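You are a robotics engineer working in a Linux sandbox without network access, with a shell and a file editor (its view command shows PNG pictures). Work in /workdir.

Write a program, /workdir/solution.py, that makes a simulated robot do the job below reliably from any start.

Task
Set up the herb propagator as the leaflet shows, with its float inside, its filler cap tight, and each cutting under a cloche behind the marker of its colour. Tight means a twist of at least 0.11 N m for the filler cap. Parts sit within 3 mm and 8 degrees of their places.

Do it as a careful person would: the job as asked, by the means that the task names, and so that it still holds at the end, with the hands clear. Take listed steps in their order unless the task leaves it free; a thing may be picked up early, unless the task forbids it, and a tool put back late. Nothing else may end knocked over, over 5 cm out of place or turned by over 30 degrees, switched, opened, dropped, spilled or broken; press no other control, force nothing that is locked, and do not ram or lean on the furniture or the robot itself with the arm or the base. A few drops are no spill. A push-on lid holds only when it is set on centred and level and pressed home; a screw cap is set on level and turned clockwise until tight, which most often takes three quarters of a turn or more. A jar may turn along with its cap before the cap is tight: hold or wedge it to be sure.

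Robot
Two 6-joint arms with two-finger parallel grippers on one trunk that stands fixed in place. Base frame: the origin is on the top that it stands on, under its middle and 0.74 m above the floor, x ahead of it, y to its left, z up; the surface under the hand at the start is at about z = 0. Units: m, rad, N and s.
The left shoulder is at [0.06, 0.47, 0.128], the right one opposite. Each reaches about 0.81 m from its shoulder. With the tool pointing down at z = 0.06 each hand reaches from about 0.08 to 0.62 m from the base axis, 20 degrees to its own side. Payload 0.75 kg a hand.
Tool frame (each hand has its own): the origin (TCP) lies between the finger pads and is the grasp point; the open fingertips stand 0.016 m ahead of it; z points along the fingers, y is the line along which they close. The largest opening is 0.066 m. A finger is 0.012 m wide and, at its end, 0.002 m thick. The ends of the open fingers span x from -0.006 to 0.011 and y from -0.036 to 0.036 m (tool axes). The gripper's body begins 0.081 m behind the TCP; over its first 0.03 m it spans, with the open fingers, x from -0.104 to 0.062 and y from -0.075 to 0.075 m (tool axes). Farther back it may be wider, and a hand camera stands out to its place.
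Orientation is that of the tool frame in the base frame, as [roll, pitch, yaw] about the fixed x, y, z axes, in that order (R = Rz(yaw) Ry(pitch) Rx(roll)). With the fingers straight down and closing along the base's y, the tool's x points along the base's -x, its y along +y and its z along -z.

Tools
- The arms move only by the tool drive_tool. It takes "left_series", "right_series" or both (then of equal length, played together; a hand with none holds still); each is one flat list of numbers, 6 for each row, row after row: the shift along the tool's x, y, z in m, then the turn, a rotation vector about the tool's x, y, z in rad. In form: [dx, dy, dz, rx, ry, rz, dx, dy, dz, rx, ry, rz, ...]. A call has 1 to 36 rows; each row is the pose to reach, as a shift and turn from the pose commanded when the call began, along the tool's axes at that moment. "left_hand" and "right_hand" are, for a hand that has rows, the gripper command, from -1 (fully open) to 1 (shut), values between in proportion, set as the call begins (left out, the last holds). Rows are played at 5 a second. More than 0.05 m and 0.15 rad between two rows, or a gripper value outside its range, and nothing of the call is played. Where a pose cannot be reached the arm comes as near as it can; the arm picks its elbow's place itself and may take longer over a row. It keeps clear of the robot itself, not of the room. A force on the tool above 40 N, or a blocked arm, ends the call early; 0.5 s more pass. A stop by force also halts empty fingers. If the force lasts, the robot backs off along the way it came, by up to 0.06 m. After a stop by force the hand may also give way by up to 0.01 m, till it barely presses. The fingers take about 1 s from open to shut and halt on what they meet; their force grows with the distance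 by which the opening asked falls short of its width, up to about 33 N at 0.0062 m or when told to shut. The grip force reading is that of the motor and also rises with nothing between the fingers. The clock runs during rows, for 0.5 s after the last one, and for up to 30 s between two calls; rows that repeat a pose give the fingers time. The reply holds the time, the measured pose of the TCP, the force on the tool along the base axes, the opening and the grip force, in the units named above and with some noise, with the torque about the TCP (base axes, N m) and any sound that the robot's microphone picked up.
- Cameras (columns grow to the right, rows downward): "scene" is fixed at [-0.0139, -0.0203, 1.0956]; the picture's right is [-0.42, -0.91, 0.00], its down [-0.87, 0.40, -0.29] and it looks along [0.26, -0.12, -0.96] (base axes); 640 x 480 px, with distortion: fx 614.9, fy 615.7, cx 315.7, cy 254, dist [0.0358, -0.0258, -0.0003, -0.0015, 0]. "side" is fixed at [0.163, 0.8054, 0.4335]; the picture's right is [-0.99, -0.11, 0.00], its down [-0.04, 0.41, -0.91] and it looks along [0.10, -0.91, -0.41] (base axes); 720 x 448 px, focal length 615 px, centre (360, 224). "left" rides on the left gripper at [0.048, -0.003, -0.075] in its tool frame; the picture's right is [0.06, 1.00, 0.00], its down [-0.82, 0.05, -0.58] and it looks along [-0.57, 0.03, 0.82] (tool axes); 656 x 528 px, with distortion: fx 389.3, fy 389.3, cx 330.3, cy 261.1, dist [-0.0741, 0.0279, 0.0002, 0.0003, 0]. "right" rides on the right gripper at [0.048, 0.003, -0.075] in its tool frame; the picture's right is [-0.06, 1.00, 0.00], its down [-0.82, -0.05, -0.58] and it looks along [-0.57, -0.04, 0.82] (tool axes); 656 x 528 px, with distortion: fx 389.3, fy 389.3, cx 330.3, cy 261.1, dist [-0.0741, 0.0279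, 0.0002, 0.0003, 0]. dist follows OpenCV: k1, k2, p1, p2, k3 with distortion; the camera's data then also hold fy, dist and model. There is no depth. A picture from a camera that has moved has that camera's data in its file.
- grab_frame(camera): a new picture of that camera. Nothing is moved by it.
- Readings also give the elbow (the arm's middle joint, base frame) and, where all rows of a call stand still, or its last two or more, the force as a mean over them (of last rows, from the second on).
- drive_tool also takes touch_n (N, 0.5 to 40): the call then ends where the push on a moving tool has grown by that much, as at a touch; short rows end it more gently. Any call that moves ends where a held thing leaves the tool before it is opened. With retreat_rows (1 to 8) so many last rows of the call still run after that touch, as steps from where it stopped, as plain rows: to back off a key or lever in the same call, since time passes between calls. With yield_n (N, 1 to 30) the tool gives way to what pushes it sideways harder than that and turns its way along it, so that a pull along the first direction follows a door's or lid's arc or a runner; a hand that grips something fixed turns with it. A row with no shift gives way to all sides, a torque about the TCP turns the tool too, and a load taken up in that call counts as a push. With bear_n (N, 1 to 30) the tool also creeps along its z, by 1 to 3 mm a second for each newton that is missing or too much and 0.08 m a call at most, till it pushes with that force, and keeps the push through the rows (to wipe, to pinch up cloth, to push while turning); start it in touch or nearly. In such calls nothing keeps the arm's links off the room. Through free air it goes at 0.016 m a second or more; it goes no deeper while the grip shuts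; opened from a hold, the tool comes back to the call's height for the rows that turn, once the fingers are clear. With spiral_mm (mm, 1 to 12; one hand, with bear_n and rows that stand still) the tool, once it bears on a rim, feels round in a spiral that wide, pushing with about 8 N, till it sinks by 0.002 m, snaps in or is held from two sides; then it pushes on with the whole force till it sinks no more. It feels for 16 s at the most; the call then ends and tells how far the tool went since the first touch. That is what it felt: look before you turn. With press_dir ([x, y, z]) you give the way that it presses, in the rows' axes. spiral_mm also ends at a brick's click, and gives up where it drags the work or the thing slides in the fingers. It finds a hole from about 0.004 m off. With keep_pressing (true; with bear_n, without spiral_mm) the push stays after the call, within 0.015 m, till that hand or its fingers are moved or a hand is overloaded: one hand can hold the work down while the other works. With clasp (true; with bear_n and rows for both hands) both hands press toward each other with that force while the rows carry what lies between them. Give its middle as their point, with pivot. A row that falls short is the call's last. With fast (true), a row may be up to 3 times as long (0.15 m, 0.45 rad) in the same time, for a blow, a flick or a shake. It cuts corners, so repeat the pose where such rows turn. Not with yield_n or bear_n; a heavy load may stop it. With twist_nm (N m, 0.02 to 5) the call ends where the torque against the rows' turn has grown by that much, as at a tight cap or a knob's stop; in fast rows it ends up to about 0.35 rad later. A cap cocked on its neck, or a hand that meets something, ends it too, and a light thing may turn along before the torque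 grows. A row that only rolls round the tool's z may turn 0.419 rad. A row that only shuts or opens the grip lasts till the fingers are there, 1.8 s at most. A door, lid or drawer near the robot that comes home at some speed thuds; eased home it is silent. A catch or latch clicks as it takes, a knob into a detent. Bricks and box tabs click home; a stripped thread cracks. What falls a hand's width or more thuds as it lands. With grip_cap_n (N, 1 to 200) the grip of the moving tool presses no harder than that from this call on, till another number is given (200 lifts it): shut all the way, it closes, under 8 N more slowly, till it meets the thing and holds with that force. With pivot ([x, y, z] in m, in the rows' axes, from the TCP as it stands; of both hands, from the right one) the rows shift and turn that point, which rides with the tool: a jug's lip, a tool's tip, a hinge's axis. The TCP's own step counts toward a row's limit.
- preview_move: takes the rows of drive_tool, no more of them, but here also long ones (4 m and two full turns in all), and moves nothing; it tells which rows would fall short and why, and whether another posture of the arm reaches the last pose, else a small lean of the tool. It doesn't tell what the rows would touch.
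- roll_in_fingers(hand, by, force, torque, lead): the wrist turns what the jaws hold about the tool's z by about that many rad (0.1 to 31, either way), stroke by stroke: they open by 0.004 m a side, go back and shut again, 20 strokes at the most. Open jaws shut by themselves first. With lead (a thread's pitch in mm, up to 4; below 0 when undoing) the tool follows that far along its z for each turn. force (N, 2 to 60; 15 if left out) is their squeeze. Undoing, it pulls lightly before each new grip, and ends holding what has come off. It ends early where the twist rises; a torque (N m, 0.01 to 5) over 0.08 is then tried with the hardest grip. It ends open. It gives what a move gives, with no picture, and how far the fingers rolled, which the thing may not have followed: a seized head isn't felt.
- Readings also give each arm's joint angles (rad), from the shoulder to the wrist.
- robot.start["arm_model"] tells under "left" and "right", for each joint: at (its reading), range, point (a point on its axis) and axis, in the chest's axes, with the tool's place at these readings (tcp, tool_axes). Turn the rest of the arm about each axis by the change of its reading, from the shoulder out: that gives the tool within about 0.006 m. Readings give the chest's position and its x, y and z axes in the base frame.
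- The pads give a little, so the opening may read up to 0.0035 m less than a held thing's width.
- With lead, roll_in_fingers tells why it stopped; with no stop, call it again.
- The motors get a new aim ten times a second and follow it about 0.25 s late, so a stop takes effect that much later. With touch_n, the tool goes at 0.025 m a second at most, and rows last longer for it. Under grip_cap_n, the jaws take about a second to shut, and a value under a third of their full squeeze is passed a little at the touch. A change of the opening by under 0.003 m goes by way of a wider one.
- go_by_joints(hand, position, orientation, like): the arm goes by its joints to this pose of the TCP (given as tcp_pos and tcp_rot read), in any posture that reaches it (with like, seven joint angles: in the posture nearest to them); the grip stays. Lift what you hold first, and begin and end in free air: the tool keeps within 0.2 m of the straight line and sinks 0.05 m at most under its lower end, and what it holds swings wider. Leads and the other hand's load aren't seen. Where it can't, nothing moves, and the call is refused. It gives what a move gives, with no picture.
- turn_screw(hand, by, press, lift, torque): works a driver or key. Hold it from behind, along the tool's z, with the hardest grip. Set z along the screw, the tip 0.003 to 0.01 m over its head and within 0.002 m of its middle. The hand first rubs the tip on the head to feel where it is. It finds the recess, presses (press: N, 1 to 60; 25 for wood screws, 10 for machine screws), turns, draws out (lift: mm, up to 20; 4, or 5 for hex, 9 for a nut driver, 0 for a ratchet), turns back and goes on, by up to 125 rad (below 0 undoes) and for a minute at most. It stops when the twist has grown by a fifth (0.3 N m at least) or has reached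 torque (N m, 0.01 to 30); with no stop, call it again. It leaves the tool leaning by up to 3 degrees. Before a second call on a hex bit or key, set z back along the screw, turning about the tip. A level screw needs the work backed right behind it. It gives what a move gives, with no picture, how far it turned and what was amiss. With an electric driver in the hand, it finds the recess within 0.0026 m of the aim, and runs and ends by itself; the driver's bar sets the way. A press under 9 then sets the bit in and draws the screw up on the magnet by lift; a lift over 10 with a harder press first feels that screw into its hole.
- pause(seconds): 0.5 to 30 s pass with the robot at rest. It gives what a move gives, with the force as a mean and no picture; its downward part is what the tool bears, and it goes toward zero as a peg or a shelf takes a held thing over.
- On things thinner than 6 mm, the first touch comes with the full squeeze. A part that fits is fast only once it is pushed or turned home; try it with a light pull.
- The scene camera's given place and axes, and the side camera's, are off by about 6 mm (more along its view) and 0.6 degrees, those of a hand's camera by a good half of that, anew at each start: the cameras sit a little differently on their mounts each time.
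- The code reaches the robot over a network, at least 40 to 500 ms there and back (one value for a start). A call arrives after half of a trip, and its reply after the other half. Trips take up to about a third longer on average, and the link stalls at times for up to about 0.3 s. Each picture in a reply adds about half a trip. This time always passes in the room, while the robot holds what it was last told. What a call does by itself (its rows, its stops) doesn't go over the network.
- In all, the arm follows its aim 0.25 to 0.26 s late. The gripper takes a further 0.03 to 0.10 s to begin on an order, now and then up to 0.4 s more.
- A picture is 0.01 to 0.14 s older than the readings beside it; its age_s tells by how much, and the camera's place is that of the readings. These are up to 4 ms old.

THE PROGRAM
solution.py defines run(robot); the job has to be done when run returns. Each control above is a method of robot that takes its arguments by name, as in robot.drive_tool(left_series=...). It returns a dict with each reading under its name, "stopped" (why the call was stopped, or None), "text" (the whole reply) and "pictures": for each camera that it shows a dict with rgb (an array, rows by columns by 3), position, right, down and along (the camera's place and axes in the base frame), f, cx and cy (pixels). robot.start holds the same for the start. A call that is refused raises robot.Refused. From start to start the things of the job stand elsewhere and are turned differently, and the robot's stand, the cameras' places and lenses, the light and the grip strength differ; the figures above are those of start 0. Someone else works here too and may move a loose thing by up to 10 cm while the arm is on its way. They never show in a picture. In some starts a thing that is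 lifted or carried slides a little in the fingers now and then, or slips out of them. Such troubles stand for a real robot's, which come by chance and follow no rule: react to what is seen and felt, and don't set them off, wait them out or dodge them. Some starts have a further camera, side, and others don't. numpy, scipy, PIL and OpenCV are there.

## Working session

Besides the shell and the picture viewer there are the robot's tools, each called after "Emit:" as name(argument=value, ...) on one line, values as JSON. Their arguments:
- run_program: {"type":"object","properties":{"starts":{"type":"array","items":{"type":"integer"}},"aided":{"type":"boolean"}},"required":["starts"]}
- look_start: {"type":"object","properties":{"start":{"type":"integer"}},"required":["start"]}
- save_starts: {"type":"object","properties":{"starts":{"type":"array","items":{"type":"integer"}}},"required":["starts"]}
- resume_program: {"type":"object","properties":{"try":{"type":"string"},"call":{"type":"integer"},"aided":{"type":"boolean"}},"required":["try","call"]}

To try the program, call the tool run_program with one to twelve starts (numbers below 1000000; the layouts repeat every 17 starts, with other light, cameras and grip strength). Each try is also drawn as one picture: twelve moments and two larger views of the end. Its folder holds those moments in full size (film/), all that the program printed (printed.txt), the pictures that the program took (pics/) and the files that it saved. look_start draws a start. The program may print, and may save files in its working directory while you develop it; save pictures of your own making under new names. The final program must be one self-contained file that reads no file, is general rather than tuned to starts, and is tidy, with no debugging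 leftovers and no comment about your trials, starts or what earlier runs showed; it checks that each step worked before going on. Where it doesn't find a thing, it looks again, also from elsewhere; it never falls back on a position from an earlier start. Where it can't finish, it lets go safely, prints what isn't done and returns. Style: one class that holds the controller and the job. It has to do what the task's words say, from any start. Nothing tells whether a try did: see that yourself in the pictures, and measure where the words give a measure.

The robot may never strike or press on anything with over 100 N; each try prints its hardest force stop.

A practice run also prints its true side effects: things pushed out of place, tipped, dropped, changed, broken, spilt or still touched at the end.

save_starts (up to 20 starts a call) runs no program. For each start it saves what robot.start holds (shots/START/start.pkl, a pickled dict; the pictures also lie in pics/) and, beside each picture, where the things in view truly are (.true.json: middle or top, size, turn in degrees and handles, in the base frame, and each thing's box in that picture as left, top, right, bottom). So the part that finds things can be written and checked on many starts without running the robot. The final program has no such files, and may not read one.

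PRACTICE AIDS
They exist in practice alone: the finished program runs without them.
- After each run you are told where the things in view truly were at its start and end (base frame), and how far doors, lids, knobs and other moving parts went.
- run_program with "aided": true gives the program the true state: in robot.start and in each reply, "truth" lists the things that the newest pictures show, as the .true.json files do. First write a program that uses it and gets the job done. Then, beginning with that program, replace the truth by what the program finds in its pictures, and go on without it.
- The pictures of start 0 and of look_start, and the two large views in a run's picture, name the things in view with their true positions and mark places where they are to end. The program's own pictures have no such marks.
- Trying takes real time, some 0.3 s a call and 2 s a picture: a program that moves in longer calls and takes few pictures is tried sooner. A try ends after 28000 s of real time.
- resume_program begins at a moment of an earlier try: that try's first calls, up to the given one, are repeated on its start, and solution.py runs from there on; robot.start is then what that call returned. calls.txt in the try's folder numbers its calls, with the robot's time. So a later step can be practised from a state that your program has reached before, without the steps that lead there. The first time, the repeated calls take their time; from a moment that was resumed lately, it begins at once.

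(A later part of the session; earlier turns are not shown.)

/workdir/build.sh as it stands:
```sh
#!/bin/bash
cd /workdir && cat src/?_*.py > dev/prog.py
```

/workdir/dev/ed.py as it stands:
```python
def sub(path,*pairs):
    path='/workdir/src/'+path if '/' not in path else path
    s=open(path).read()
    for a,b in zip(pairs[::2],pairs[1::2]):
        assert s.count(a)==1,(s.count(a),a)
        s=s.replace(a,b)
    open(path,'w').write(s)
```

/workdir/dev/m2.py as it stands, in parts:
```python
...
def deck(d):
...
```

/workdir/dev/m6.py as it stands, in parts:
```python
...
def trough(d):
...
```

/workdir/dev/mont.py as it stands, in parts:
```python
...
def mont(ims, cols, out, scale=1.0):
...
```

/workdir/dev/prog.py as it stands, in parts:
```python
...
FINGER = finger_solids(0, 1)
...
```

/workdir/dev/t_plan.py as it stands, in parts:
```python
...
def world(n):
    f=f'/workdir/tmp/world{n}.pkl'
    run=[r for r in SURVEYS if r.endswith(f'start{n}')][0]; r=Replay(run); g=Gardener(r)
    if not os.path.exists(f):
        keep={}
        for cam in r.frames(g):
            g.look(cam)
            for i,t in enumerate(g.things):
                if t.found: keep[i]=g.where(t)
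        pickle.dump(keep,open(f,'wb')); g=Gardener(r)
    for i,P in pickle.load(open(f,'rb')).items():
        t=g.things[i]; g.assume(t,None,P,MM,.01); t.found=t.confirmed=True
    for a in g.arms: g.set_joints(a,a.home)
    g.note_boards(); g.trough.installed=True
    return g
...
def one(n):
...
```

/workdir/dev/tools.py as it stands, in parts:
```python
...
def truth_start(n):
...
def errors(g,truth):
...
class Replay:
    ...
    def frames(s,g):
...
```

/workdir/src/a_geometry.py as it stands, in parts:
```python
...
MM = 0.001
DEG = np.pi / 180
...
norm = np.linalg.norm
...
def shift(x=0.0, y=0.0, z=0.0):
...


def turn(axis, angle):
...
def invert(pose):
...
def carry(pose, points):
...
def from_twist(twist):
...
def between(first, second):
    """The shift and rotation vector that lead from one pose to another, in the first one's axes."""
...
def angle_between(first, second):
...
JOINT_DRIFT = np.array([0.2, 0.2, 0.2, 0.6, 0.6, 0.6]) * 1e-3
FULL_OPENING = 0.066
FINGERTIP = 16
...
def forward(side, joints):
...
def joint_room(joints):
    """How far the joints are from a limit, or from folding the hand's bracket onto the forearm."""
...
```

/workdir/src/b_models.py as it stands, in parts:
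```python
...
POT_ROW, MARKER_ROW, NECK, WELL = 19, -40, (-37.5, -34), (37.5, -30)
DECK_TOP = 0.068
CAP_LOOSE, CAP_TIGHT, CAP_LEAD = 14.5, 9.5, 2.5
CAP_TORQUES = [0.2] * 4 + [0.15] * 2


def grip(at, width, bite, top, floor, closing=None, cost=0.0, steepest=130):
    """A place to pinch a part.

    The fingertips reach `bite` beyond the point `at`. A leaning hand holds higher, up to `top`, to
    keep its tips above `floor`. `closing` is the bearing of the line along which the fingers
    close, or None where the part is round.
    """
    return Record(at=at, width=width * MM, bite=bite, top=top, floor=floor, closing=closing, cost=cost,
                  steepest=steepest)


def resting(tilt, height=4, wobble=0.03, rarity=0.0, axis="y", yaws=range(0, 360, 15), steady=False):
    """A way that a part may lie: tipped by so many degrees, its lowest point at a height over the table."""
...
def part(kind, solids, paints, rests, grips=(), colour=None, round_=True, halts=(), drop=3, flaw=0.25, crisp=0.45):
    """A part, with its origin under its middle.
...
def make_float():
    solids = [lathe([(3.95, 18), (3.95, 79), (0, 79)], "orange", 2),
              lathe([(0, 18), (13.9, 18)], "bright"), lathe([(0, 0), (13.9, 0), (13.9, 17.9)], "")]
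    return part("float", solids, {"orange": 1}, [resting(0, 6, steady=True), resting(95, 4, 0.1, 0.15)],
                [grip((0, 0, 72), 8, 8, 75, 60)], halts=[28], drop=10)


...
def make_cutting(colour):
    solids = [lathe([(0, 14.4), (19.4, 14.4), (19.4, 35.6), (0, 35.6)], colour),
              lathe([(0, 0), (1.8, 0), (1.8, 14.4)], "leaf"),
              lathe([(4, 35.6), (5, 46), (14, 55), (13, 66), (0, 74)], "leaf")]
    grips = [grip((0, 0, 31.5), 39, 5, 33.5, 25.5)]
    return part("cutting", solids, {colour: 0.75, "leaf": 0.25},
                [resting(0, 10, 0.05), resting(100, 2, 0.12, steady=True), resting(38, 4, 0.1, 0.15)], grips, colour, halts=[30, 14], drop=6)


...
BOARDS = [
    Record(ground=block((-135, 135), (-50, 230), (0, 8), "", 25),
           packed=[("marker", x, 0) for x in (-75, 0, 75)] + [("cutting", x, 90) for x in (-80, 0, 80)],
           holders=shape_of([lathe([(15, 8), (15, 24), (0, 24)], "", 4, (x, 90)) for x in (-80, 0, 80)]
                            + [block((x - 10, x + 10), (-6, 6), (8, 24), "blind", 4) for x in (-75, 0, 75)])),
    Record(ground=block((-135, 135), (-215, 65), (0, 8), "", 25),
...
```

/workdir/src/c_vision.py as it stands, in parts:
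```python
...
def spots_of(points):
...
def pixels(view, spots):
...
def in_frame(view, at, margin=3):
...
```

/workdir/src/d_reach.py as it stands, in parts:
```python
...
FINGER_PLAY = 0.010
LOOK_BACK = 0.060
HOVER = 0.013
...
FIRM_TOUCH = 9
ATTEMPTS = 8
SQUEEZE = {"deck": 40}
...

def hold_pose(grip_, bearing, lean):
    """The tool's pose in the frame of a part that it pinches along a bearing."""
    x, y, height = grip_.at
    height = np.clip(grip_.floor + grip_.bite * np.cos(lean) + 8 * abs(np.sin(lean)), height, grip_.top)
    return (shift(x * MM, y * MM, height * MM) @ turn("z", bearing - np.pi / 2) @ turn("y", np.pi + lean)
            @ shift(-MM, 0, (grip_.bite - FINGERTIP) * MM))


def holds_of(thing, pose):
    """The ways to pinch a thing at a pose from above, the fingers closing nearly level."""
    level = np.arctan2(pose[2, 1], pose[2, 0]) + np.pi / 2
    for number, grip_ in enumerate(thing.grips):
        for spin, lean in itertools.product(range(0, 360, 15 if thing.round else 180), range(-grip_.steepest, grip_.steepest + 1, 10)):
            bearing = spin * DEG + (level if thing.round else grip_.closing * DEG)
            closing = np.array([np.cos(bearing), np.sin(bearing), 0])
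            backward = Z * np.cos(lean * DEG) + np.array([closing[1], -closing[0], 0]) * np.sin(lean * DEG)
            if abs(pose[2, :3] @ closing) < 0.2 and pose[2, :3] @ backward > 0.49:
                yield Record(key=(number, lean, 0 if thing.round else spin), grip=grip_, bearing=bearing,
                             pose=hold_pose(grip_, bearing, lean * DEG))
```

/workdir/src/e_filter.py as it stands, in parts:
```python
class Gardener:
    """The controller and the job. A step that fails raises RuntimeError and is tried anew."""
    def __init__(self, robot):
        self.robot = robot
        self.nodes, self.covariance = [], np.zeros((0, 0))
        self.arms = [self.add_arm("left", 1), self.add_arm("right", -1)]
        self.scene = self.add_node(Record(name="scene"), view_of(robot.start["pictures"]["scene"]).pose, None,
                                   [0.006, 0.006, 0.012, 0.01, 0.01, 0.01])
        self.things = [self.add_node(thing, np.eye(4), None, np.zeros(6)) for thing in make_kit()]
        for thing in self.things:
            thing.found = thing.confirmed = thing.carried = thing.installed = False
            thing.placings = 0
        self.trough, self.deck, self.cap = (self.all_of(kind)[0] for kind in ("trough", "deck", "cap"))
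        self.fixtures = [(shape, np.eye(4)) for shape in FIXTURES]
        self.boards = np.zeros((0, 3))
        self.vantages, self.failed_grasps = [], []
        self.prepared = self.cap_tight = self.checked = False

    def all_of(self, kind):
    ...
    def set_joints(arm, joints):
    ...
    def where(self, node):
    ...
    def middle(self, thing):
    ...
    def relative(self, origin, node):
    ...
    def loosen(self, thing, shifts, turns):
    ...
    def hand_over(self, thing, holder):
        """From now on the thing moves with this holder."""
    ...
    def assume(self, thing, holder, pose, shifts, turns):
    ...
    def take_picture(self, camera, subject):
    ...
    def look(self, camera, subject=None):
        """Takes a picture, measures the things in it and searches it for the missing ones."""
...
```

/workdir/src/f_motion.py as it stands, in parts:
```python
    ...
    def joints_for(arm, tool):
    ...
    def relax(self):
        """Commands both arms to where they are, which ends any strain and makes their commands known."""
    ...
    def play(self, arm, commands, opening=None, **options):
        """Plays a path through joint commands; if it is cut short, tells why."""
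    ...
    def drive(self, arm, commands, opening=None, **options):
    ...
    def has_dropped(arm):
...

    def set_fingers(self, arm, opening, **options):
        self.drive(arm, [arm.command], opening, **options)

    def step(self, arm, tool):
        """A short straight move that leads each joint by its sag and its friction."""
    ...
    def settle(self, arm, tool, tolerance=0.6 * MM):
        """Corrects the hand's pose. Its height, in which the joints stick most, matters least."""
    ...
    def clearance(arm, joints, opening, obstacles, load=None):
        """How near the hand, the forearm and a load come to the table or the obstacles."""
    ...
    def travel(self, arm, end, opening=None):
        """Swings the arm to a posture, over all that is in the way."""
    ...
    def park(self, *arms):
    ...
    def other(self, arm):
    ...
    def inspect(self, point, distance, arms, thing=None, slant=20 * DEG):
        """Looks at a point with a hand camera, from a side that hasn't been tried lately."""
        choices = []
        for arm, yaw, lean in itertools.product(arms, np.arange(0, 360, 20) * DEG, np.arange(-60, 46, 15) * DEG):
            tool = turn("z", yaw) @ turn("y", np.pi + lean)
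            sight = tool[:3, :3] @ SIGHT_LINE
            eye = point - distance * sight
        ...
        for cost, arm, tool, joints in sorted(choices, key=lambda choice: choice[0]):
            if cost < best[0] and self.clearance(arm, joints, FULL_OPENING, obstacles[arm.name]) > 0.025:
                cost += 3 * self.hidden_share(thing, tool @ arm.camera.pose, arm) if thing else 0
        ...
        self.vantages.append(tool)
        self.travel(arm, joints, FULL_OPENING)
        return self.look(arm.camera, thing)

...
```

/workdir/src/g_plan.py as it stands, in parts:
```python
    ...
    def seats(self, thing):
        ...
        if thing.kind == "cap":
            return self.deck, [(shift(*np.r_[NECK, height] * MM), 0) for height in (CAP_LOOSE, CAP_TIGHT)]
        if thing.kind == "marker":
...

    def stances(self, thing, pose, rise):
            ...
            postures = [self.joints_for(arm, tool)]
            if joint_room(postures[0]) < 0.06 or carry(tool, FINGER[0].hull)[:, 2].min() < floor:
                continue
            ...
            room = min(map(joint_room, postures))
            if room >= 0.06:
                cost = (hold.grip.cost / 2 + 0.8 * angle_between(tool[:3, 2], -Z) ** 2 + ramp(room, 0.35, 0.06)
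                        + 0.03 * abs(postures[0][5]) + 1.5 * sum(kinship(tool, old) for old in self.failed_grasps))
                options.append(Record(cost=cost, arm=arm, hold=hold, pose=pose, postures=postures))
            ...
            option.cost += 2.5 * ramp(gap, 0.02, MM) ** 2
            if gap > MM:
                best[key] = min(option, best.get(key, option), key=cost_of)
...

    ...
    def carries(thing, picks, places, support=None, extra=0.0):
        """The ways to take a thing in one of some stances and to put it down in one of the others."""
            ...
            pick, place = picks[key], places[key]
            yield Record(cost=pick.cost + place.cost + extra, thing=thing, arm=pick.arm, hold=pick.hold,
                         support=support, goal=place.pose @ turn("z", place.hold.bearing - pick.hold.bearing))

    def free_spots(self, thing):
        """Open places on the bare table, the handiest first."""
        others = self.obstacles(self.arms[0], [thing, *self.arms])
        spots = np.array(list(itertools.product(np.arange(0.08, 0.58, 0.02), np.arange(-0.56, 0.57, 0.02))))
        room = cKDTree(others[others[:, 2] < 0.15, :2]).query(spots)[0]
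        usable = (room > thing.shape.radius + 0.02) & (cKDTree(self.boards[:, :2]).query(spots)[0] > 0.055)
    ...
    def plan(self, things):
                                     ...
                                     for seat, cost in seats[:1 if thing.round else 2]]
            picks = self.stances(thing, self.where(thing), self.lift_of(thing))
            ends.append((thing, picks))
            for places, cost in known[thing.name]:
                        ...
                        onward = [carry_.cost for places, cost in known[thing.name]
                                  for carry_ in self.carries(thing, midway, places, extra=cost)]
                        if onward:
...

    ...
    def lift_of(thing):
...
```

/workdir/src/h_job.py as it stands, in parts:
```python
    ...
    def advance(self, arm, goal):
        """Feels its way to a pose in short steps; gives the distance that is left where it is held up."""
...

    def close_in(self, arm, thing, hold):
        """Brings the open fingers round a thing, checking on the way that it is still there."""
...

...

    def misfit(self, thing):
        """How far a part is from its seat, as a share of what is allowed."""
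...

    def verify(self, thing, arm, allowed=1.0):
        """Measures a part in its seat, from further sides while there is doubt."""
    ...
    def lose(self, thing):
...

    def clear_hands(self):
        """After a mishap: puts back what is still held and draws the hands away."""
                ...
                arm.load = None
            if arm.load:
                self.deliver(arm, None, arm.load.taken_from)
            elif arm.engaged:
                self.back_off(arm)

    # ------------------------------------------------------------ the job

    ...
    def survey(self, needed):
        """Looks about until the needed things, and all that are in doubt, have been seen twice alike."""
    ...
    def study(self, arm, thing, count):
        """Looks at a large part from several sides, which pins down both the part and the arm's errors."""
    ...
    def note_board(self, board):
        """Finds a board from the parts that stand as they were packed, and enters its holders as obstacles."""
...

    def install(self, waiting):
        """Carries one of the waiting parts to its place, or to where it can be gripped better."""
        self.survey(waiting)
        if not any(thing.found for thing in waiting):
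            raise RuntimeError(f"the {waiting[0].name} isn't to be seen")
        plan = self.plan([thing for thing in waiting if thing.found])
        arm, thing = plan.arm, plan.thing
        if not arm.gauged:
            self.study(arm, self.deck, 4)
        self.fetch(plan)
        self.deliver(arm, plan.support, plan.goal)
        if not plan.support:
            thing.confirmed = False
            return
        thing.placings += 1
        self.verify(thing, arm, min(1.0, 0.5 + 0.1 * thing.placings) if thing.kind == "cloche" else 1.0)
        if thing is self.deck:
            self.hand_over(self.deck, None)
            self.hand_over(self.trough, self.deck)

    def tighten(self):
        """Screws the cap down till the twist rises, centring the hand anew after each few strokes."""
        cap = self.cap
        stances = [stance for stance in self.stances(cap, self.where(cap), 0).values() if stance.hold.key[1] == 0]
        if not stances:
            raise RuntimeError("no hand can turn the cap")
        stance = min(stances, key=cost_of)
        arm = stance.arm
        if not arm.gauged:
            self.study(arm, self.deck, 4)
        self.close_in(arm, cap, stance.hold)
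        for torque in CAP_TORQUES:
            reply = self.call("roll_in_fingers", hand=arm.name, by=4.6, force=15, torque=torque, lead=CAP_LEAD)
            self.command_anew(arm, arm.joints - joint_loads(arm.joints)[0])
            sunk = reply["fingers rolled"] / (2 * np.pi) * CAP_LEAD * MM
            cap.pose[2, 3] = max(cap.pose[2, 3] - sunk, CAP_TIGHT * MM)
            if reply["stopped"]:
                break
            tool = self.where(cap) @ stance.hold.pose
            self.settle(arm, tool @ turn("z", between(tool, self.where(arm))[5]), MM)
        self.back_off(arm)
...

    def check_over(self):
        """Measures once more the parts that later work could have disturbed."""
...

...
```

```bash
cd /workdir/dev && grep -h "roll_in" ../runs/01[68]*/trace.txt | awk '{print $1,$NF}' | tr '\n' ';'; python - <<'EOF'
from ed import sub
s=open('/workdir/src/d_reach.py').read()
s=s[:s.index('def holds_of')]+'''def holds_of(thing, pose):
    """The ways to pinch a thing at a pose from above, the fingers closing nearly level; its present hold is one."""
    level = np.arctan2(pose[2, 1], pose[2, 0]) + np.pi / 2
    spins, holds = range(0, 360, 15 if thing.round else 180), []
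    for number, grip_ in enumerate(thing.grips):
        for spin, lean in itertools.product(spins, range(-grip_.steepest, grip_.steepest + 1, 10)):
            bearing = spin * DEG + (level if thing.round else grip_.closing * DEG)
            holds.append(Record(key=(number, lean, 0 if thing.round else spin), grip=grip_, bearing=bearing, grace=0,
                                pose=hold_pose(grip_, bearing, lean * DEG)))
    if thing.hold:
        held = invert(thing.pose)
        present = np.arctan2(held[1, 1], held[0, 1])
        holds += [Record(key=(thing.hold.key[0], "held", 0), grip=thing.hold.grip, bearing=bearing, grace=4 * MM,
                         pose=turn("z", bearing) @ held)
                  for bearing in (np.multiply(spins, DEG) + level - present if thing.round else [0])]
    return [hold for hold in holds if abs(pose[2] @ hold.pose[:, 1]) < 0.2 and pose[2] @ hold.pose[:, 2] < -0.49 + 25 * hold.grace]


'''
open('/workdir/src/d_reach.py','w').write(s)
sub('d_reach.py','''def hold_pose(grip_, bearing, lean):
    """The tool's pose in the frame of a part that it pinches along a bearing."""
    x, y, height = grip_.at
    height = np.clip(grip_.floor + grip_.bite * np.cos(lean) + 8 * abs(np.sin(lean)), height, grip_.top)
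    return (shift(x * MM, y * MM, height * MM) @ turn("z", bearing - np.pi / 2) @ turn("y", np.pi + lean)
            @ shift(-MM, 0, (grip_.bite - FINGERTIP) * MM))
''','''def hold_pose(grip_, lean):
    """The pose of a tool that pinches along the x axis, seen from the part's foot under the grip."""
    height = np.clip(grip_.floor + grip_.bite * np.cos(lean) + 8 * abs(np.sin(lean)), grip_.at[2], grip_.top)
    return (shift(z=height * MM) @ turn("z", -np.pi / 2) @ turn("y", np.pi + lean)
            @ shift(-MM, 0, (grip_.bite - FINGERTIP) * MM))
''')
s=open('/workdir/src/d_reach.py').read()
s=s[:s.index('def holds_of')]+'''def holds_of(thing, pose):
    """The ways to pinch a thing at a pose from above, the fingers closing nearly level.

    The hold that it is in already is one of them, and is judged with some grace.
    """
    spins = np.arange(0, 360, 15) * DEG + np.arctan2(pose[2, 1], pose[2, 0])
    ways = []
    for number, grip_ in enumerate(thing.grips):
        bearings = spins if thing.round else np.array([grip_.closing, grip_.closing + 180]) * DEG
        ways += [(number, lean, shift(*np.multiply(grip_.at[:2], MM)), hold_pose(grip_, lean * DEG), bearings)
                 for lean in range(-grip_.steepest, grip_.steepest + 1, 10)]
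    if thing.hold:
        tool = invert(thing.pose)
        bearings = spins - np.arctan2(tool[1, 1], tool[0, 1]) if thing.round else [0]
        ways.append((thing.hold.key[0], "held", np.eye(4), tool, bearings))
    for number, lean, foot, tool, bearings in ways:
        grace = lean == "held"
        for index, bearing in enumerate(bearings):
            turned = foot @ turn("z", bearing) @ tool
            _, slope, rise, _ = pose[2] @ turned
            if abs(slope) < 0.2 and rise < (-0.4 if grace else -0.49):
                yield Record(key=(number, lean, 0 if thing.round else index), grip=thing.grips[number],
                             bearing=bearing, pose=turned, grace=grace)


'''
open('/workdir/src/d_reach.py','w').write(s)
sub('d_reach.py','ATTEMPTS = 8','ATTEMPTS = 12')
sub('b_models.py','CAP_TORQUES = [0.2] * 4 + [0.15] * 2','CAP_TWIST = 0.16')
sub('e_filter.py','thing.placings = 0','thing.placings, thing.hold = 0, None','self.vantages, self.failed_grasps = [], []','self.vantages, self.failed_stances, self.cap_turned = [], [], 0.0')
sub('f_motion.py','''    def set_fingers(self''','''    def ensure_reach(self, arm, *tools):
        origin = forward(arm.side, arm.command)
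        rows = [between(origin, forward(arm.side, self.joints_for(arm, tool))) for tool in tools]
        if "fall short" in self.robot.preview_move(**{f"{arm.name}_series": np.ravel(rows).tolist()})["text"]:
            raise RuntimeError(f"the {arm.name} arm would fall short")

    def set_fingers(self''',
'''self.clearance(arm, joints, FULL_OPENING, obstacles[arm.name]) > 0.025''','''self.clearance(arm, joints, FULL_OPENING, obstacles[arm.name], arm.load) > 0.025''',
'self.travel(arm, joints, FULL_OPENING)','self.travel(arm, joints, None if arm.load else FULL_OPENING)')
sub('g_plan.py','''            if joint_room(postures[0]) < 0.06 or''','''            least = 0.02 if hold.grace else 0.06
            if joint_room(postures[0]) < least or''','if room >= 0.06:','if room >= least:','self.failed_grasps','self.failed_stances',
'            if gap > MM:','            if gap > (-3 * MM if option.hold.grace else MM):',
'''support=support, goal=place.pose @ turn("z", place.hold.bearing - pick.hold.bearing))''',
'''support=support, goal=place.pose @ turn("z", place.hold.bearing - pick.hold.bearing))

    def picks(self, thing):
        if thing.hold:
            key = thing.holder.name, thing.hold.key[0], "held", 0
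            return {key: Record(cost=0.0, arm=thing.holder, hold=Record(bearing=0.0))}
        return self.stances(thing, self.where(thing), self.lift_of(thing))''',
'''picks = self.stances(thing, self.where(thing), self.lift_of(thing))
''','''picks = self.picks(thing)
''')

s=open('/workdir/src/h_job.py').read()
a,b=s.index('    def close_in'),s.index('    def misfit')
s=s[:a]+'''    @contextlib.contextmanager
    def trying(self, tool):
        """Notes the stance if the work in it fails, so that the next plan prefers another."""
        self.failed_stances.append(tool)
        yield
        self.failed_stances.pop()

    def close_in(self, arm, thing, hold):
        """Brings the open fingers round a thing, checking on the way that it is still there."""
        def before(distance):
            return self.where(thing) @ hold.pose @ shift(z=-distance)

        self.park(self.other(arm))
        planned = self.middle(thing)
        self.travel(arm, self.joints_for(arm, before(LOOK_BACK)), hold.grip.width + FINGER_PLAY)
        self.ensure_reach(arm, before(-2 * MM), shift(z=0.03) @ before(0))
        for _ in range(2):
            self.look(arm.camera, thing)
            if not thing.confirmed or norm(self.middle(thing) - planned) > 8 * MM:
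                raise RuntimeError(f"the {thing.name} isn't where it was")
            arm.engaged = True
            self.settle(arm, before(0.024), MM)
        if self.advance(arm, before(0)) > 3 * MM:
            thing.confirmed = False
            raise RuntimeError(f"the fingers met something on their way to the {thing.name}")

    def fetch(self, arm, thing, hold):
        self.close_in(arm, thing, hold)
        self.set_fingers(arm, 0, grip_cap_n=SQUEEZE.get(thing.kind, 18))
        arm.grasp = arm.opening
        if not -4 * MM < arm.grasp - hold.grip.width < 3 * MM:
            self.set_fingers(arm, max(hold.grip.width, arm.grasp) + FINGER_PLAY)
            thing.confirmed = False
            raise RuntimeError(f"the fingers closed to {arm.grasp / MM:.1f} mm on the {thing.name}")
        lift, held = self.lift_of(thing), invert(self.where(arm)) @ self.where(thing)
        pinch = carry(held @ hold.pose, (FINGERTIP - hold.grip.bite) * MM * Z)
        squared = from_twist(np.r_[pinch * (1, 0, 1), np.cross(held[:3, :3] @ hold.pose[:3, 1], Y)])
        self.assume(thing, arm, squared @ shift(*-pinch) @ held, MM, 0.025)
        arm.load, thing.hold, thing.carried = thing, hold, True
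        self.step(arm, shift(z=lift) @ self.where(arm))
        arm.engaged = False
        self.look(arm.camera, thing)

    def deliver(self, arm, support, goal):
        """Lowers the load to a pose, which goes with its support's, and lets go of it if it has got there."""
        thing, seat = arm.load, invert(self.where(support)) @ goal

        def above(height):
            return shift(z=height) @ self.where(support) @ seat @ invert(thing.pose)

        def centre(height, tolerance):
            self.look(arm.camera, thing)
            if support and not support.confirmed:
                raise RuntimeError(f"the {support.name} isn't where it was")
            arm.engaged = True
            self.settle(arm, above(height), tolerance)

        self.travel(arm, self.joints_for(arm, above(thing.halts[0] + HOVER)))
        self.ensure_reach(arm, above(-2 * MM))
        for _ in range(2):
            centre(thing.halts[0], 0.8 * MM)
        for halt in thing.halts[1:]:
            if support and self.advance(arm, above(halt + MM)) < 2 * MM:
                centre(halt, 0.5 * MM)
        left = self.advance(arm, above(-1.5 * MM))
        self.loosen(thing, 0.5 * MM, min(0.05, MM / thing.shape.radius))
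        self.look(arm.camera, thing)
        if support and (left > thing.drop + 2 * MM or angle_between(self.where(thing)[:3, 2], Z) > 7 * DEG):
            self.loosen(thing, 2 * MM, 0.05)
            raise RuntimeError(f"the {thing.name} doesn't go into its place")
        self.hand_over(thing, support)
        self.loosen(thing, 1.5 * MM, min(0.05, 2 * MM / thing.shape.radius))
        self.let_go(arm)

    def let_go(self, arm):
        arm.load.hold = arm.load = None
        self.set_fingers(arm, arm.opening + FINGER_PLAY)
        self.back_off(arm)

    def back_off(self, arm):
        """Draws the hand straight back, or its load up. What it has touched may have shifted the deck a little."""
        arm.engaged = False
        self.loosen(self.deck, [0.4 * MM, 0.4 * MM, 0], [0, 0, 0.004])
        way = (arm.load.halts[0] + HOVER) * Z if arm.load else -LOOK_BACK * self.where(arm)[:3, 2]
        for share in (1, 0.5):
            tool = shift(*share * way) @ self.where(arm)
            if joint_room(self.joints_for(arm, tool)) > 0:
                self.step(arm, tool)
                break

'''+s[b:]
a,b=s.index('    def clear_hands'),s.index('    # ------------------------------------------------------------ the job')
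s=s[:a]+'''    def note_fall(self, thing):
        """A part that slipped out over its seat is looked for there first."""
        support, seats = self.seats(thing)
        fallen = self.relative(support, thing)[0]
        self.lose(thing)
        for seat, _ in seats[::-1]:
            if norm((fallen - seat)[:2, 3]) < 0.015:
                self.assume(thing, support, seat, 3 * MM, min(0.1, 3 * MM / thing.shape.radius))
                thing.found = True

    def clear_hands(self):
        """After a mishap: sees what is still held and draws the hands away."""
        self.relax()
        for arm in self.arms:
            if self.has_dropped(arm):
                self.note_fall(arm.load)
                arm.load.hold = arm.load = None
            if arm.engaged:
                self.back_off(arm)

'''+s[b:]
a,b=s.index('    def install'),s.index('    def check_over')
s=s[:a]+'''    def install(self, waiting):
        """Carries one of the waiting parts to its place, or to where it can be gripped better."""
        waiting = [thing for thing in waiting if thing.hold] or waiting
        self.survey([self.trough, self.deck, *waiting])
        if not any(thing.found for thing in waiting):
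            raise RuntimeError(f"the {waiting[0].name} isn't to be seen")
        plan = self.plan([thing for thing in waiting if thing.found])
        arm, thing = plan.arm, plan.thing
        if not arm.gauged:
            self.study(arm, self.deck, 4)
        if not thing.hold:
            with self.trying(self.where(thing) @ plan.hold.pose):
                self.fetch(arm, thing, plan.hold)
        with self.trying(plan.goal @ invert(thing.pose)):
            self.deliver(arm, plan.support, plan.goal)
        if not plan.support:
            thing.confirmed = False
            return
        thing.placings += 1
        self.verify(thing, arm, min(1.0, 0.5 + 0.1 * thing.placings) if thing.kind == "cloche" else 1.0)
        if thing is self.deck:
            self.hand_over(self.deck, None)
            self.hand_over(self.trough, self.deck)

    def roll_range(self, arm):
        """How far the last joint lets the hand roll freely round the cap, against and with the clock."""
        obstacles, ends = self.obstacles(arm, [self.cap, self.deck]), []
        for notch in np.outer([0.2, -0.2], arm.side * ROLL):
            joints = arm.joints
            for _ in range(8):
                if joint_room(joints + notch) > 0.05 and self.clearance(arm, joints + notch, arm.opening, obstacles) > 0.01:
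                    joints = joints + notch
            ends.append(joints[5])
        return ends

    def screw(self, arm, hold, angle):
        """Turns the cap stroke by stroke, centring the hand each time; tells whether the twist stopped it twice."""
        cap, goal, stops = self.cap, self.cap_turned + angle, 0
        start, end = self.roll_range(arm)[::1 if angle > 0 else -1]
        for _ in range(20):
            self.drive(arm, [arm.command + (start - arm.command[5]) * ROLL])
            self.look(arm.camera, cap)
            tool = self.where(cap) @ hold.pose
            self.settle(arm, tool @ turn("z", between(tool, self.where(arm))[5]))
            self.set_fingers(arm, 0, grip_cap_n=26)
            before = arm.joints
            sunk = shift(z=arm.side * (end - start) * CAP_LEAD) @ self.where(arm)
            stroke = self.joints_for(arm, sunk) - before + (end - start) * ROLL
            reason = self.play(arm, [arm.command + stroke], twist_nm=CAP_TWIST if angle > 0 else 2 * CAP_TWIST)
            turned = arm.side * (before[5] - arm.joints[5])
            self.set_fingers(arm, hold.grip.width + FINGER_PLAY)
            self.cap_turned += turned
            cap.pose[2, 3] = np.clip(cap.pose[2, 3] - turned * CAP_LEAD, CAP_TIGHT, CAP_LOOSE)
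            self.loosen(cap, [0, 0, MM], 0.01)
            self.loosen(self.deck, [MM, MM, 0], [0, 0, 0.01])
            stops = stops + 1 if reason else 0
            if stops == 2 or (goal - self.cap_turned) * angle <= 0:
                break
        return stops == 2

    def tighten(self):
        """Screws the cap down till the twist rises. If it doesn't come down, it is undone and set on anew."""
        cap = self.cap
        self.survey([self.deck])
        stances = [stance for stance in self.stances(cap, self.where(cap), 0).values() if stance.hold.key[1] == 0]
        if not stances:
            raise RuntimeError("no hand can turn the cap")
        stance = min(stances, key=lambda stance: stance.cost - 0.5 * stance.arm.gauged)
        arm = stance.arm
        if not arm.gauged:
            self.study(arm, self.deck, 4)
        with self.trying(self.where(cap) @ stance.hold.pose):
            self.close_in(arm, cap, stance.hold)
            stopped = self.screw(arm, stance.hold, 6 * np.pi)
        self.back_off(arm)
        for _ in range(2):
            self.inspect(self.middle(cap), 0.15, [arm], cap, 45 * DEG)
        if cap.pose[2, 3] > (CAP_LOOSE + CAP_TIGHT) / 2:
            self.close_in(arm, cap, stance.hold)
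            self.screw(arm, stance.hold, -self.cap_turned - 1)
            self.cap_turned, cap.installed = 0.0, False
            raise RuntimeError("the cap doesn't come down on its thread")
        if not stopped:
            raise RuntimeError("the cap isn't tight yet")
        self.cap_tight = True

'''+s[b:]
open('/workdir/src/h_job.py','w').write(s)
sub('h_job.py','''            if arm.engaged:
                self.let_go(arm)
            self.park(arm)''','''            if arm.load:
                self.let_go(arm)
            elif arm.engaged:
                self.back_off(arm)
            self.park(arm)''')
sub('b_models.py','CAP_LOOSE, CAP_TIGHT, CAP_LEAD = 14.5, 9.5, 2.5','CAP_LOOSE, CAP_TIGHT, CAP_LEAD = 14.5 * MM, 9.5 * MM, 2.5 * MM / (2 * np.pi)')
sub('g_plan.py','(shift(*np.r_[NECK, height] * MM), 0)','(shift(*np.multiply(NECK, MM), height), 0)')
sub('a_geometry.py','FULL_OPENING = 0.066','ROLL = np.eye(6)[5]\nFULL_OPENING = 0.066')
sub('/workdir/dev/t_plan.py','g.note_boards(); g.trough.installed=True','[g.note_board(b) for b in BOARDS]; g.trough.installed=True')
EOF
cd .. && ./build.sh && cd dev && time python t_plan.py
```

```text
209 lef;212 lef;217 -0.323];184 left_el;187 left_el;194 le;199 left;202 left_;205 |;139 4.608;142 4.608;145 3.386;136 4.608;140 4.608;144 3.386;140 4.608;143 4.608;145 4.294;154 4.608;158 1.047;263 4.608;266 1.047;182 4.608;185 4.608;190 3.403;140 4.608;143 4.363;159 3.368;0 28s dec:l1/-10=5.5 pot:r/30=1.8 pot:r/-40=1.9 yecut:r/130=5.1>T yecut:r/50=2.5
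1 30s 
2 21s pot:r/-40=2.4 pot:l/60=2.1 yecut:l/40=1.9 recut:r/40=2.1 yemar:r1/40=1.2 blmar:r1/-20=1.5
3 24s 
5 34s pot:r/-90=3.5>T pot:r/30=1.9 pot:r/-90=2.9>T pot:r/30=1.2 !!yellow cutting
7 26s pot:r/-40=1.6 yemar:r/-10=3.2
8 25s recut:r/-100=3.6>T recut:l/-60=2.1 remar:r1/40=1.6
10 24s pot:r/60=3.9 yemar:r1/-10=1.3 blmar:r1/-10=1.9 remar:r1/20=2.0
11 20s recut:r/-30=2.1 remar:r1/50=1.9
12 25s !!yellow cutting remar:r1/30=1.1
13 20s pot:l/40=1.4 blmar:r1/-20=2.2 remar:r1/-20=2.5 yemar:r1/-20=2.5
15 20s recut:r/60=2.3 blmar:r1/0=1.3 yemar:r1/20=1.8
16 23s pot:r/40=2.1 pot:r/-90=2.5>T blmar:r1/-10=1.2 remar:r1/20=2.5
real	2m50.193s
user	5m19.627s
sys	0m0.197s
```

```bash
cd /workdir/dev && grep "PLAN deck" ../runs/018_start0/trace.txt; python - <<'EOF'
from t_plan import *
ims=[]
for n in (5,12,0):
    g=world(n); t=g.deck if n==0 else g.all_of('cutting')[2]; P=g.where(t)
    print(n,g.middle(t),P[:3,2],'trough',g.middle(g.trough),np.degrees(np.arctan2(g.trough.pose[1,0],g.trough.pose[0,0])))
    print(' picks',{k:round(v.cost,1) for k,v in g.picks(t).items()})
    ims.append(cv2.imread(f'../shots/{n}/pics/000_scene.png'))
    if n:
        g.assume(g.deck,g.trough,shift(z=DECK_TOP),MM,.01); g.deck.installed=True
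        s,seats=g.seats(t); print(' places',{(k[0][0],k[2]):round(v.cost,1) for k,v in g.stances(t,g.where(s)@seats[0][0],.043).items()})
mont(ims[:2],2,'/workdir/tmp/m.png',1)
EOF
```

```text
  59  121.2  PLAN deck left (1, -10, 0) 5.6 seat [411 233 40]
5 [ 0.256 -0.258  0.02 ] [-0.64  -0.736 -0.218] trough [0.198 0.038 0.031] 46.40170622168392
 picks {}
 places {('l', 0): np.float64(0.2), ('l', 10): np.float64(0.2), ('l', -10): np.float64(0.2), ('l', -20): np.float64(0.3), ('r', -20): np.float64(0.3), ('l', 20): np.float64(0.3), ('r', 20): np.float64(0.4), ('r', -30): np.float64(0.5), ('l', 30): np.float64(0.5), ('l', -30): np.float64(0.5), ('r', 30): np.float64(0.5), ('l', 40): np.float64(0.7), ('r', -40): np.float64(0.7), ('l', -40): np.float64(0.7), ('r', 40): np.float64(0.7), ('l', 50): np.float64(0.9), ('r', -50): np.float64(1.0), ('r', 50): np.float64(1.0), ('l', -50): np.float64(0.9), ('l', 60): np.float64(1.3), ('r', 60): np.float64(1.8), ('r', -60): np.float64(1.8), ('l', -60): np.float64(1.3)}
12 [ 0.372 -0.347  0.027] [ 0.614 -0.758 -0.221] trough [ 0.26  -0.002  0.031] -90.65934409436966
 picks {}
 places {('r', 0): np.float64(0.2), ('r', 10): np.float64(0.2), ('r', -10): np.float64(0.2), ('l', -20): np.float64(0.3), ('r', -20): np.float64(0.3), ('r', 20): np.float64(0.4), ('l', 20): np.float64(0.4), ('l', -30): np.float64(0.5), ('r', -30): np.float64(0.5), ('r', 30): np.float64(0.5), ('l', 30): np.float64(0.5), ('r', 40): np.float64(0.7), ('l', -40): np.float64(0.7), ('r', -40): np.float64(0.7), ('l', 40): np.float64(0.7), ('l', -10): np.float64(0.7), ('r', 50): np.float64(0.9), ('l', 50): np.float64(1.0), ('l', -50): np.float64(1.0), ('r', -50): np.float64(0.9), ('r', 60): np.float64(1.3), ('l', 60): np.float64(1.3), ('l', -60): np.float64(1.8), ('l', 10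): np.float64(1.2), ('r', -60): np.float64(1.3)}
0 [0.41  0.231 0.04 ] [-0.007  0.001  1.   ] trough [ 0.266 -0.033  0.031] 24.298447620483273
 picks {('left', 0, 0, 0): np.float64(0.2), ('left', 0, 10, 0): np.float64(0.1), ('left', 0, -10, 0): np.float64(0.6), ('left', 0, 0, 1): np.float64(0.1), ('left', 0, 10, 1): np.float64(0.3), ('left', 0, -10, 1): np.float64(0.2), ('left', 0, 20, 0): np.float64(1.3), ('left', 0, -20, 0): np.float64(1.1), ('left', 0, 20, 1): np.float64(0.7), ('left', 0, 30, 1): np.float64(1.4), ('left', 0, -30, 0): np.float64(1.8), ('left', 1, 0, 1): np.float64(2.5), ('left', 1, 10, 1): np.float64(2.6), ('left', 1, -10, 1): np.float64(2.4), ('left', 1, 0, 0): np.float64(2.6), ('left', 1, 10, 0): np.float64(2.5), ('left', 1, 20, 1): np.float64(2.7), ('left', 0, 40, 1): np.float64(2.7), ('left', 1, -20, 1): np.float64(2.3), ('left', 0, -40, 0): np.float64(2.7), ('left', 1, 20, 0): np.float64(2.4), ('left', 2, 0, 1): np.float64(2.2), ('left', 2, 0, 0): np.float64(2.4), ('left', 2, 10, 1): np.float64(2.6), ('left', 2, -10, 1): np.float64(2.1), ('left', 2, 10, 0): np.float64(2.2), ('left', 1, 30, 1): np.float64(2.8), ('left', 2, -10, 0): np.float64(2.7), ('left', 1, -10, 0): np.float64(2.8), ('left', 2, 20, 1): np.float64(3.0), ('left', 2, 20, 0): np.float64(2.1), ('left', 2, -20, 1): np.float64(2.1), ('left', 2, -20, 0): np.float64(3.1), ('left', 1, 30, 0): np.float64(2.8), ('left', 2, 30, 0): np.float64(2.8), ('left', 2, -30, 1): np.float64(2.7), ('left', 0, -20, 1): np.float64(1.4), ('left', 1, -20, 0): np.float64(3.6), ('left', 1, 40, 1): np.float64(3.6)}
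```

View /workdir/tmp/m.png

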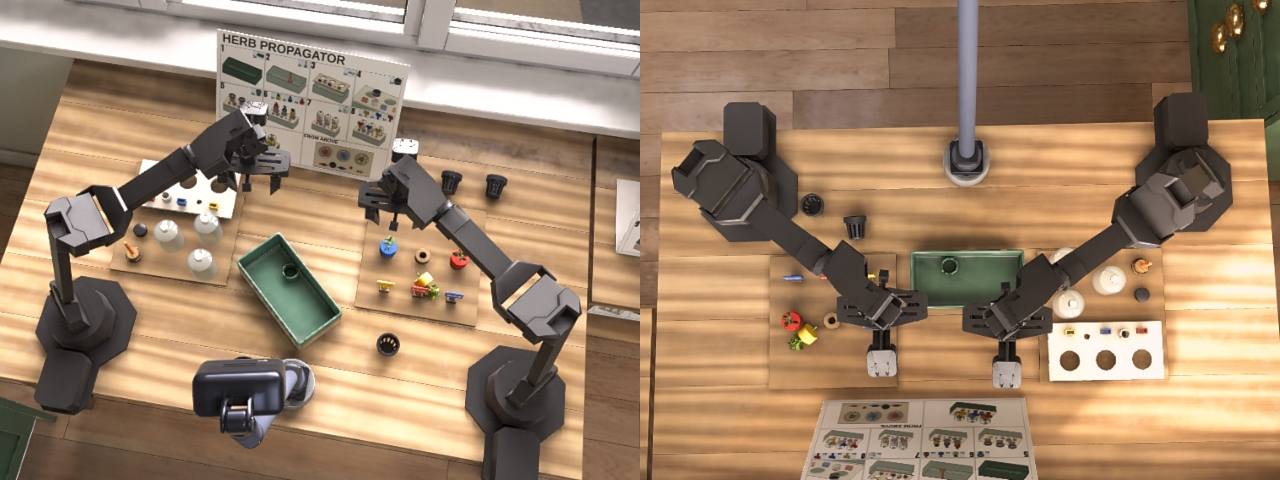

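```bash
cd /workdir/dev && python - <<'EOF'
from t_plan import *
ims=[]
for n in (5,12):
    g=world(n); t=g.all_of('cutting')[2]; P=g.where(t)
    print([(x['name'],x['centre'],x['tilt'],x['yaw']) for x in truth_start(n) if x['name'] in('oregano cutting','basil marker' if n==5 else 'basil cutting')])
    for o in g.all_of('cutting')[:2]: o.found=False
    obs=g.obstacles(g.arms[0],[t,*g.arms]); arm=g.arms[1]; out=[]
    for h in holds_of(t,P):
        tool=P@h.pose; q=g.joints_for(arm,tool)
        if joint_room(q)>.06: out.append((h.key[1],round(g.clearance(arm,q,.049,obs)*1e3,1),round(1e3*(carry(tool,FINGER[0].hull)[:,2].min()-carry(P,t.shape.skin)[:,2].min()),1)))
    print([tuple(map(float,o)) for o in out])
    r=Replay(f'010_start{n}'); h=Gardener(r); C=[]
    for cam in r.frames(h):
        v=h.take_picture(cam,None); m=carry(invert(v.pose),g.middle(t)); px=pixels(v,spots_of(m))
        if m[2]>0 and in_frame(v,px,70) and px[1]<330 and cam.holder: C.append((m[2],v,px))
    for d,v,px in sorted(C,key=first_of)[:3]:
        x,y=px.astype(int); ims.append(cv2.resize(v.rgb[y-70:y+70,x-70:x+70,::-1].astype(np.uint8),None,fx=3,fy=3,interpolation=cv2.INTER_CUBIC))
mont(ims,3,'/workdir/tmp/m.png',1)
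EOF
```

```text
[('basil marker', [0.245, -0.24, 0.034], 0, -90.0), ('oregano cutting', [0.266, -0.257, 0.026], 102, -43.0)]
[(80.0, -2.0, 13.0), (90.0, -2.2, 13.9), (100.0, -4.8, 15.3), (110.0, -6.5, 15.5), (120.0, -6.3, 15.2), (130.0, -6.6, 15.0)]
[('basil cutting', [0.335, -0.37, 0.047], 0, -91.0), ('oregano cutting', [0.369, -0.348, 0.026], 102, 35.0)]
[(-130.0, -1.5, 13.2), (-120.0, -1.2, 14.0), (-110.0, -0.5, 15.1), (-100.0, -0.4, 15.6), (-90.0, -0.7, 15.0), (-80.0, -0.9, 14.7), (-70.0, -1.0, 14.7), (-60.0, -0.8, 14.8), (-50.0, -4.1, 15.0), (50.0, -2.2, 11.6), (60.0, -1.8, 11.9), (70.0, -1.3, 12.4), (80.0, -0.9, 13.1), (90.0, -0.7, 14.0), (100.0, -0.4, 15.3), (110.0, 0.1, 15.6), (120.0, 0.3, 15.3), (130.0, 0.3, 15.1)]
```

View /workdir/tmp/m.png

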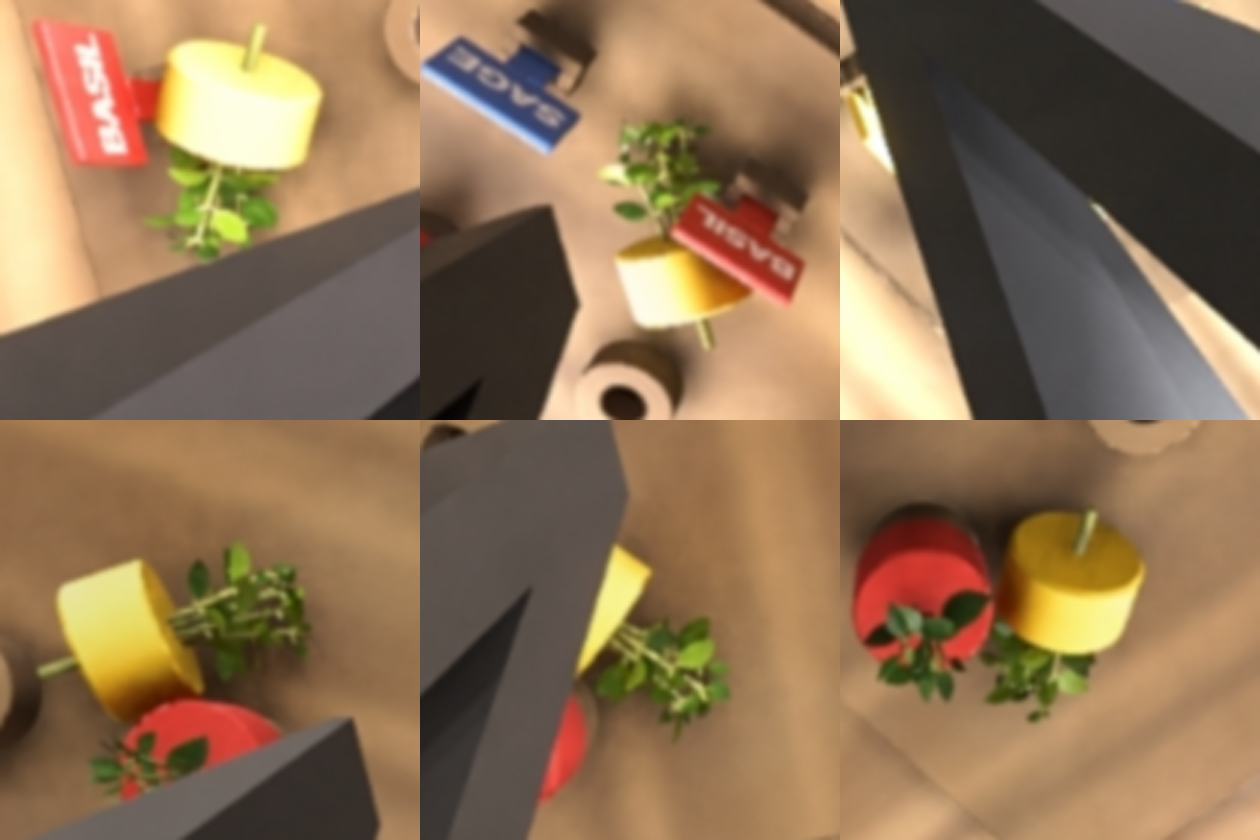

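```bash
cd /workdir/dev && python - <<'EOF'
from ed import sub
sub('d_reach.py','if abs(slope) < 0.2 and rise','if abs(slope) < (0.75 if thing.round else 0.3) and rise',
'from above, the fingers closing nearly level.','from above.')
sub('g_plan.py','''            least = 0.02 if hold.grace else 0.06
            if joint_room(postures[0]) < least or carry(tool, FINGER[0].hull)[:, 2].min() < floor:
''','''            least, slope = 0.02 if hold.grace else 0.06, abs(tool[2, 1])
            lowest = carry(tool, FINGER[0].hull)[:, 2].min() - slope * (hold.grip.width + FINGER_PLAY) / 2
            if joint_room(postures[0]) < least or lowest < floor:
''','''                        + 0.03 * abs(postures[0][5]) +''','''                        + slope ** 2 + 0.03 * abs(postures[0][5]) +''')
EOF
cd .. && ./build.sh && cd dev && python - <<'EOF'
from t_plan import *
for n in (5,12):
    g=world(n); t=g.all_of('cutting')[2]; P=g.where(t)
    for o in g.all_of('cutting')[:2]: o.found=False
    obs=g.obstacles(g.arms[0],[t,*g.arms]); arm=g.arms[1]; out=[]
    for h in holds_of(t,P):
        tool=P@h.pose; q=g.joints_for(arm,tool)
        if joint_room(q)>.06: out.append((round(g.clearance(arm,q,.049,obs)*1e3,1),h.key[1],round(tool[2,1],2)))
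    print([tuple(map(float,o)) for o in sorted(out)[::-1][:24]])
EOF
python t_plan.py 5 12
```

```text
[(-1.8, 70.0, 0.25), (-2.0, 80.0, -0.0), (-2.2, 90.0, -0.0), (-2.3, -110.0, -0.69), (-2.6, 110.0, 0.69), (-2.6, -70.0, -0.25), (-3.0, 80.0, -0.25), (-3.0, -100.0, -0.69), (-3.2, 110.0, -0.25), (-3.2, 100.0, -0.25), (-3.2, 90.0, -0.25), (-3.2, -90.0, 0.25), (-3.2, -100.0, 0.25), (-3.2, -110.0, 0.25), (-3.3, 120.0, -0.25), (-3.3, 70.0, -0.25), (-3.3, -70.0, 0.25), (-3.3, -80.0, 0.25), (-3.5, 120.0, 0.49), (-3.5, 100.0, 0.69), (-3.6, 130.0, 0.49), (-3.8, 100.0, -0.69), (-3.8, 90.0, -0.69), (-3.8, -90.0, 0.69)]
[(16.7, 100.0, 0.69), (16.7, -100.0, -0.69), (15.7, 110.0, 0.69), (15.7, -110.0, -0.69), (15.4, 120.0, 0.69), (14.0, 90.0, 0.69), (13.6, -120.0, -0.69), (12.4, -90.0, -0.69), (12.0, 100.0, 0.49), (12.0, -100.0, -0.49), (11.6, 90.0, 0.49), (11.6, -90.0, -0.49), (11.3, 110.0, 0.49), (11.3, -110.0, -0.49), (10.9, 120.0, 0.49), (10.6, -70.0, -0.49), (10.4, -80.0, -0.49), (10.3, 80.0, 0.49), (10.2, -130.0, -0.69), (10.0, 130.0, 0.49), (9.7, -120.0, -0.49), (9.5, 130.0, 0.69), (8.7, 70.0, 0.49), (7.7, -130.0, -0.49)]
5 42s pot:r/-90=3.5>T pot:r/30=1.9 pot:r/-90=2.9>T pot:r/30=1.2 !!yellow cutting
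12 25s yecut:r/-60=3.4 remar:r1/30=1.1
```

```bash
cd /workdir/dev && python - <<'EOF'
from ed import sub
sub('/workdir/dev/t_plan.py','''    for a in g.arms: g.set_joints(a,a.home)''','''    for i,e in errors(g,truth_start(n)).items():
        if norm(e[0])<.02: g.things[i].pose=shift(*-e[0])@g.things[i].pose
    for a in g.arms: g.set_joints(a,a.home)''')
sub('b_models.py','cost=0.0, steepest=130):','cost=0.0, steepest=130, final=True):',
'''close, or None where the part is round.
''','''close, or None where the part is round. A grip that isn't `final` serves only to shift the part.
''','steepest=steepest)','steepest=steepest, final=final)',
'grips = [grip((0, 0, 31.5), 39, 5, 33.5, 25.5)]','grips = [grip((0, 0, 31.5), 39, 5, 33.5, 25.5), grip((0, 0, 20), 39, 4, 20, 10, final=False)]',
'[grip((0, 0, 72), 8, 8, 75, 60)]','[grip((0, 0, 72), 8, 8, 75, 60), grip((0, 0, 64), 8, 2.5, 66, 58, cost=1)]',
'resting(95, 4, 0.1, 0.15)]','resting(97, 4, 0.1, 0.15, steady=True)]')
sub('g_plan.py','''            yield Record(cost=pick.cost + place.cost + extra, thing=thing, arm=pick.arm, hold=pick.hold,
                         support=support, goal=place.pose @ turn("z", place.hold.bearing - pick.hold.bearing))''',
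'''            if place.hold.grip.final or not support:
                yield Record(cost=pick.cost + place.cost + extra, thing=thing, arm=pick.arm, hold=pick.hold,
                             support=support, goal=place.pose @ turn("z", place.hold.bearing - pick.hold.bearing))''',
'''self.carries(thing, midway, places, extra=cost)]''','''self.carries(thing, midway, places, support, cost)]''')
EOF
cd .. && ./build.sh && cd dev && python - <<'EOF'
from t_plan import *
for n in (5,):
    g=world(n); t=g.all_of('cutting')[2]; P=g.where(t)
    for o in g.all_of('cutting')[:2]: o.found=False
    obs=g.obstacles(g.arms[0],[t,*g.arms]); arm=g.arms[1]; out=[]
    for h in holds_of(t,P):
        tool=P@h.pose; q=g.joints_for(arm,tool)
        if joint_room(q)>.06: out.append((round(g.clearance(arm,q,.049,obs)*1e3,1),*h.key[:2],round(tool[2,1],2)))
    print([tuple(map(float,o)) for o in sorted(out)[::-1][:24]])
EOF
python t_plan.py 5 12
```

```text
[(6.1, 1.0, -90.0, -0.69), (5.1, 1.0, 90.0, 0.69), (4.8, 1.0, -110.0, -0.49), (4.8, 1.0, -120.0, -0.49), (4.7, 1.0, 110.0, 0.49), (4.3, 1.0, 130.0, 0.25), (4.3, 1.0, -130.0, -0.25), (4.0, 1.0, -100.0, -0.69), (3.8, 1.0, 100.0, 0.69), (3.5, 1.0, 100.0, 0.49), (3.5, 1.0, -100.0, -0.49), (3.2, 1.0, 80.0, 0.69), (3.2, 1.0, -80.0, -0.69), (3.0, 1.0, 120.0, 0.25), (2.8, 1.0, 120.0, 0.49), (2.3, 1.0, -120.0, -0.25), (1.8, 0.0, -110.0, -0.69), (1.2, 1.0, 90.0, 0.49), (1.2, 0.0, -100.0, -0.69), (1.1, 1.0, 130.0, -0.0), (1.1, 1.0, 130.0, -0.25), (0.8, 1.0, 130.0, 0.49), (0.8, 1.0, -90.0, -0.49), (0.8, 0.0, 110.0, 0.69)]
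5 63s pot:r/-90=3.5>T pot:r/30=1.9 pot:r/-90=2.9>T pot:r/30=1.2 yecut:r1/110=6.1>T yecut:r/50=2.5 yemar:r1/30=1.1
12 35s yecut:r/-60=3.5
```

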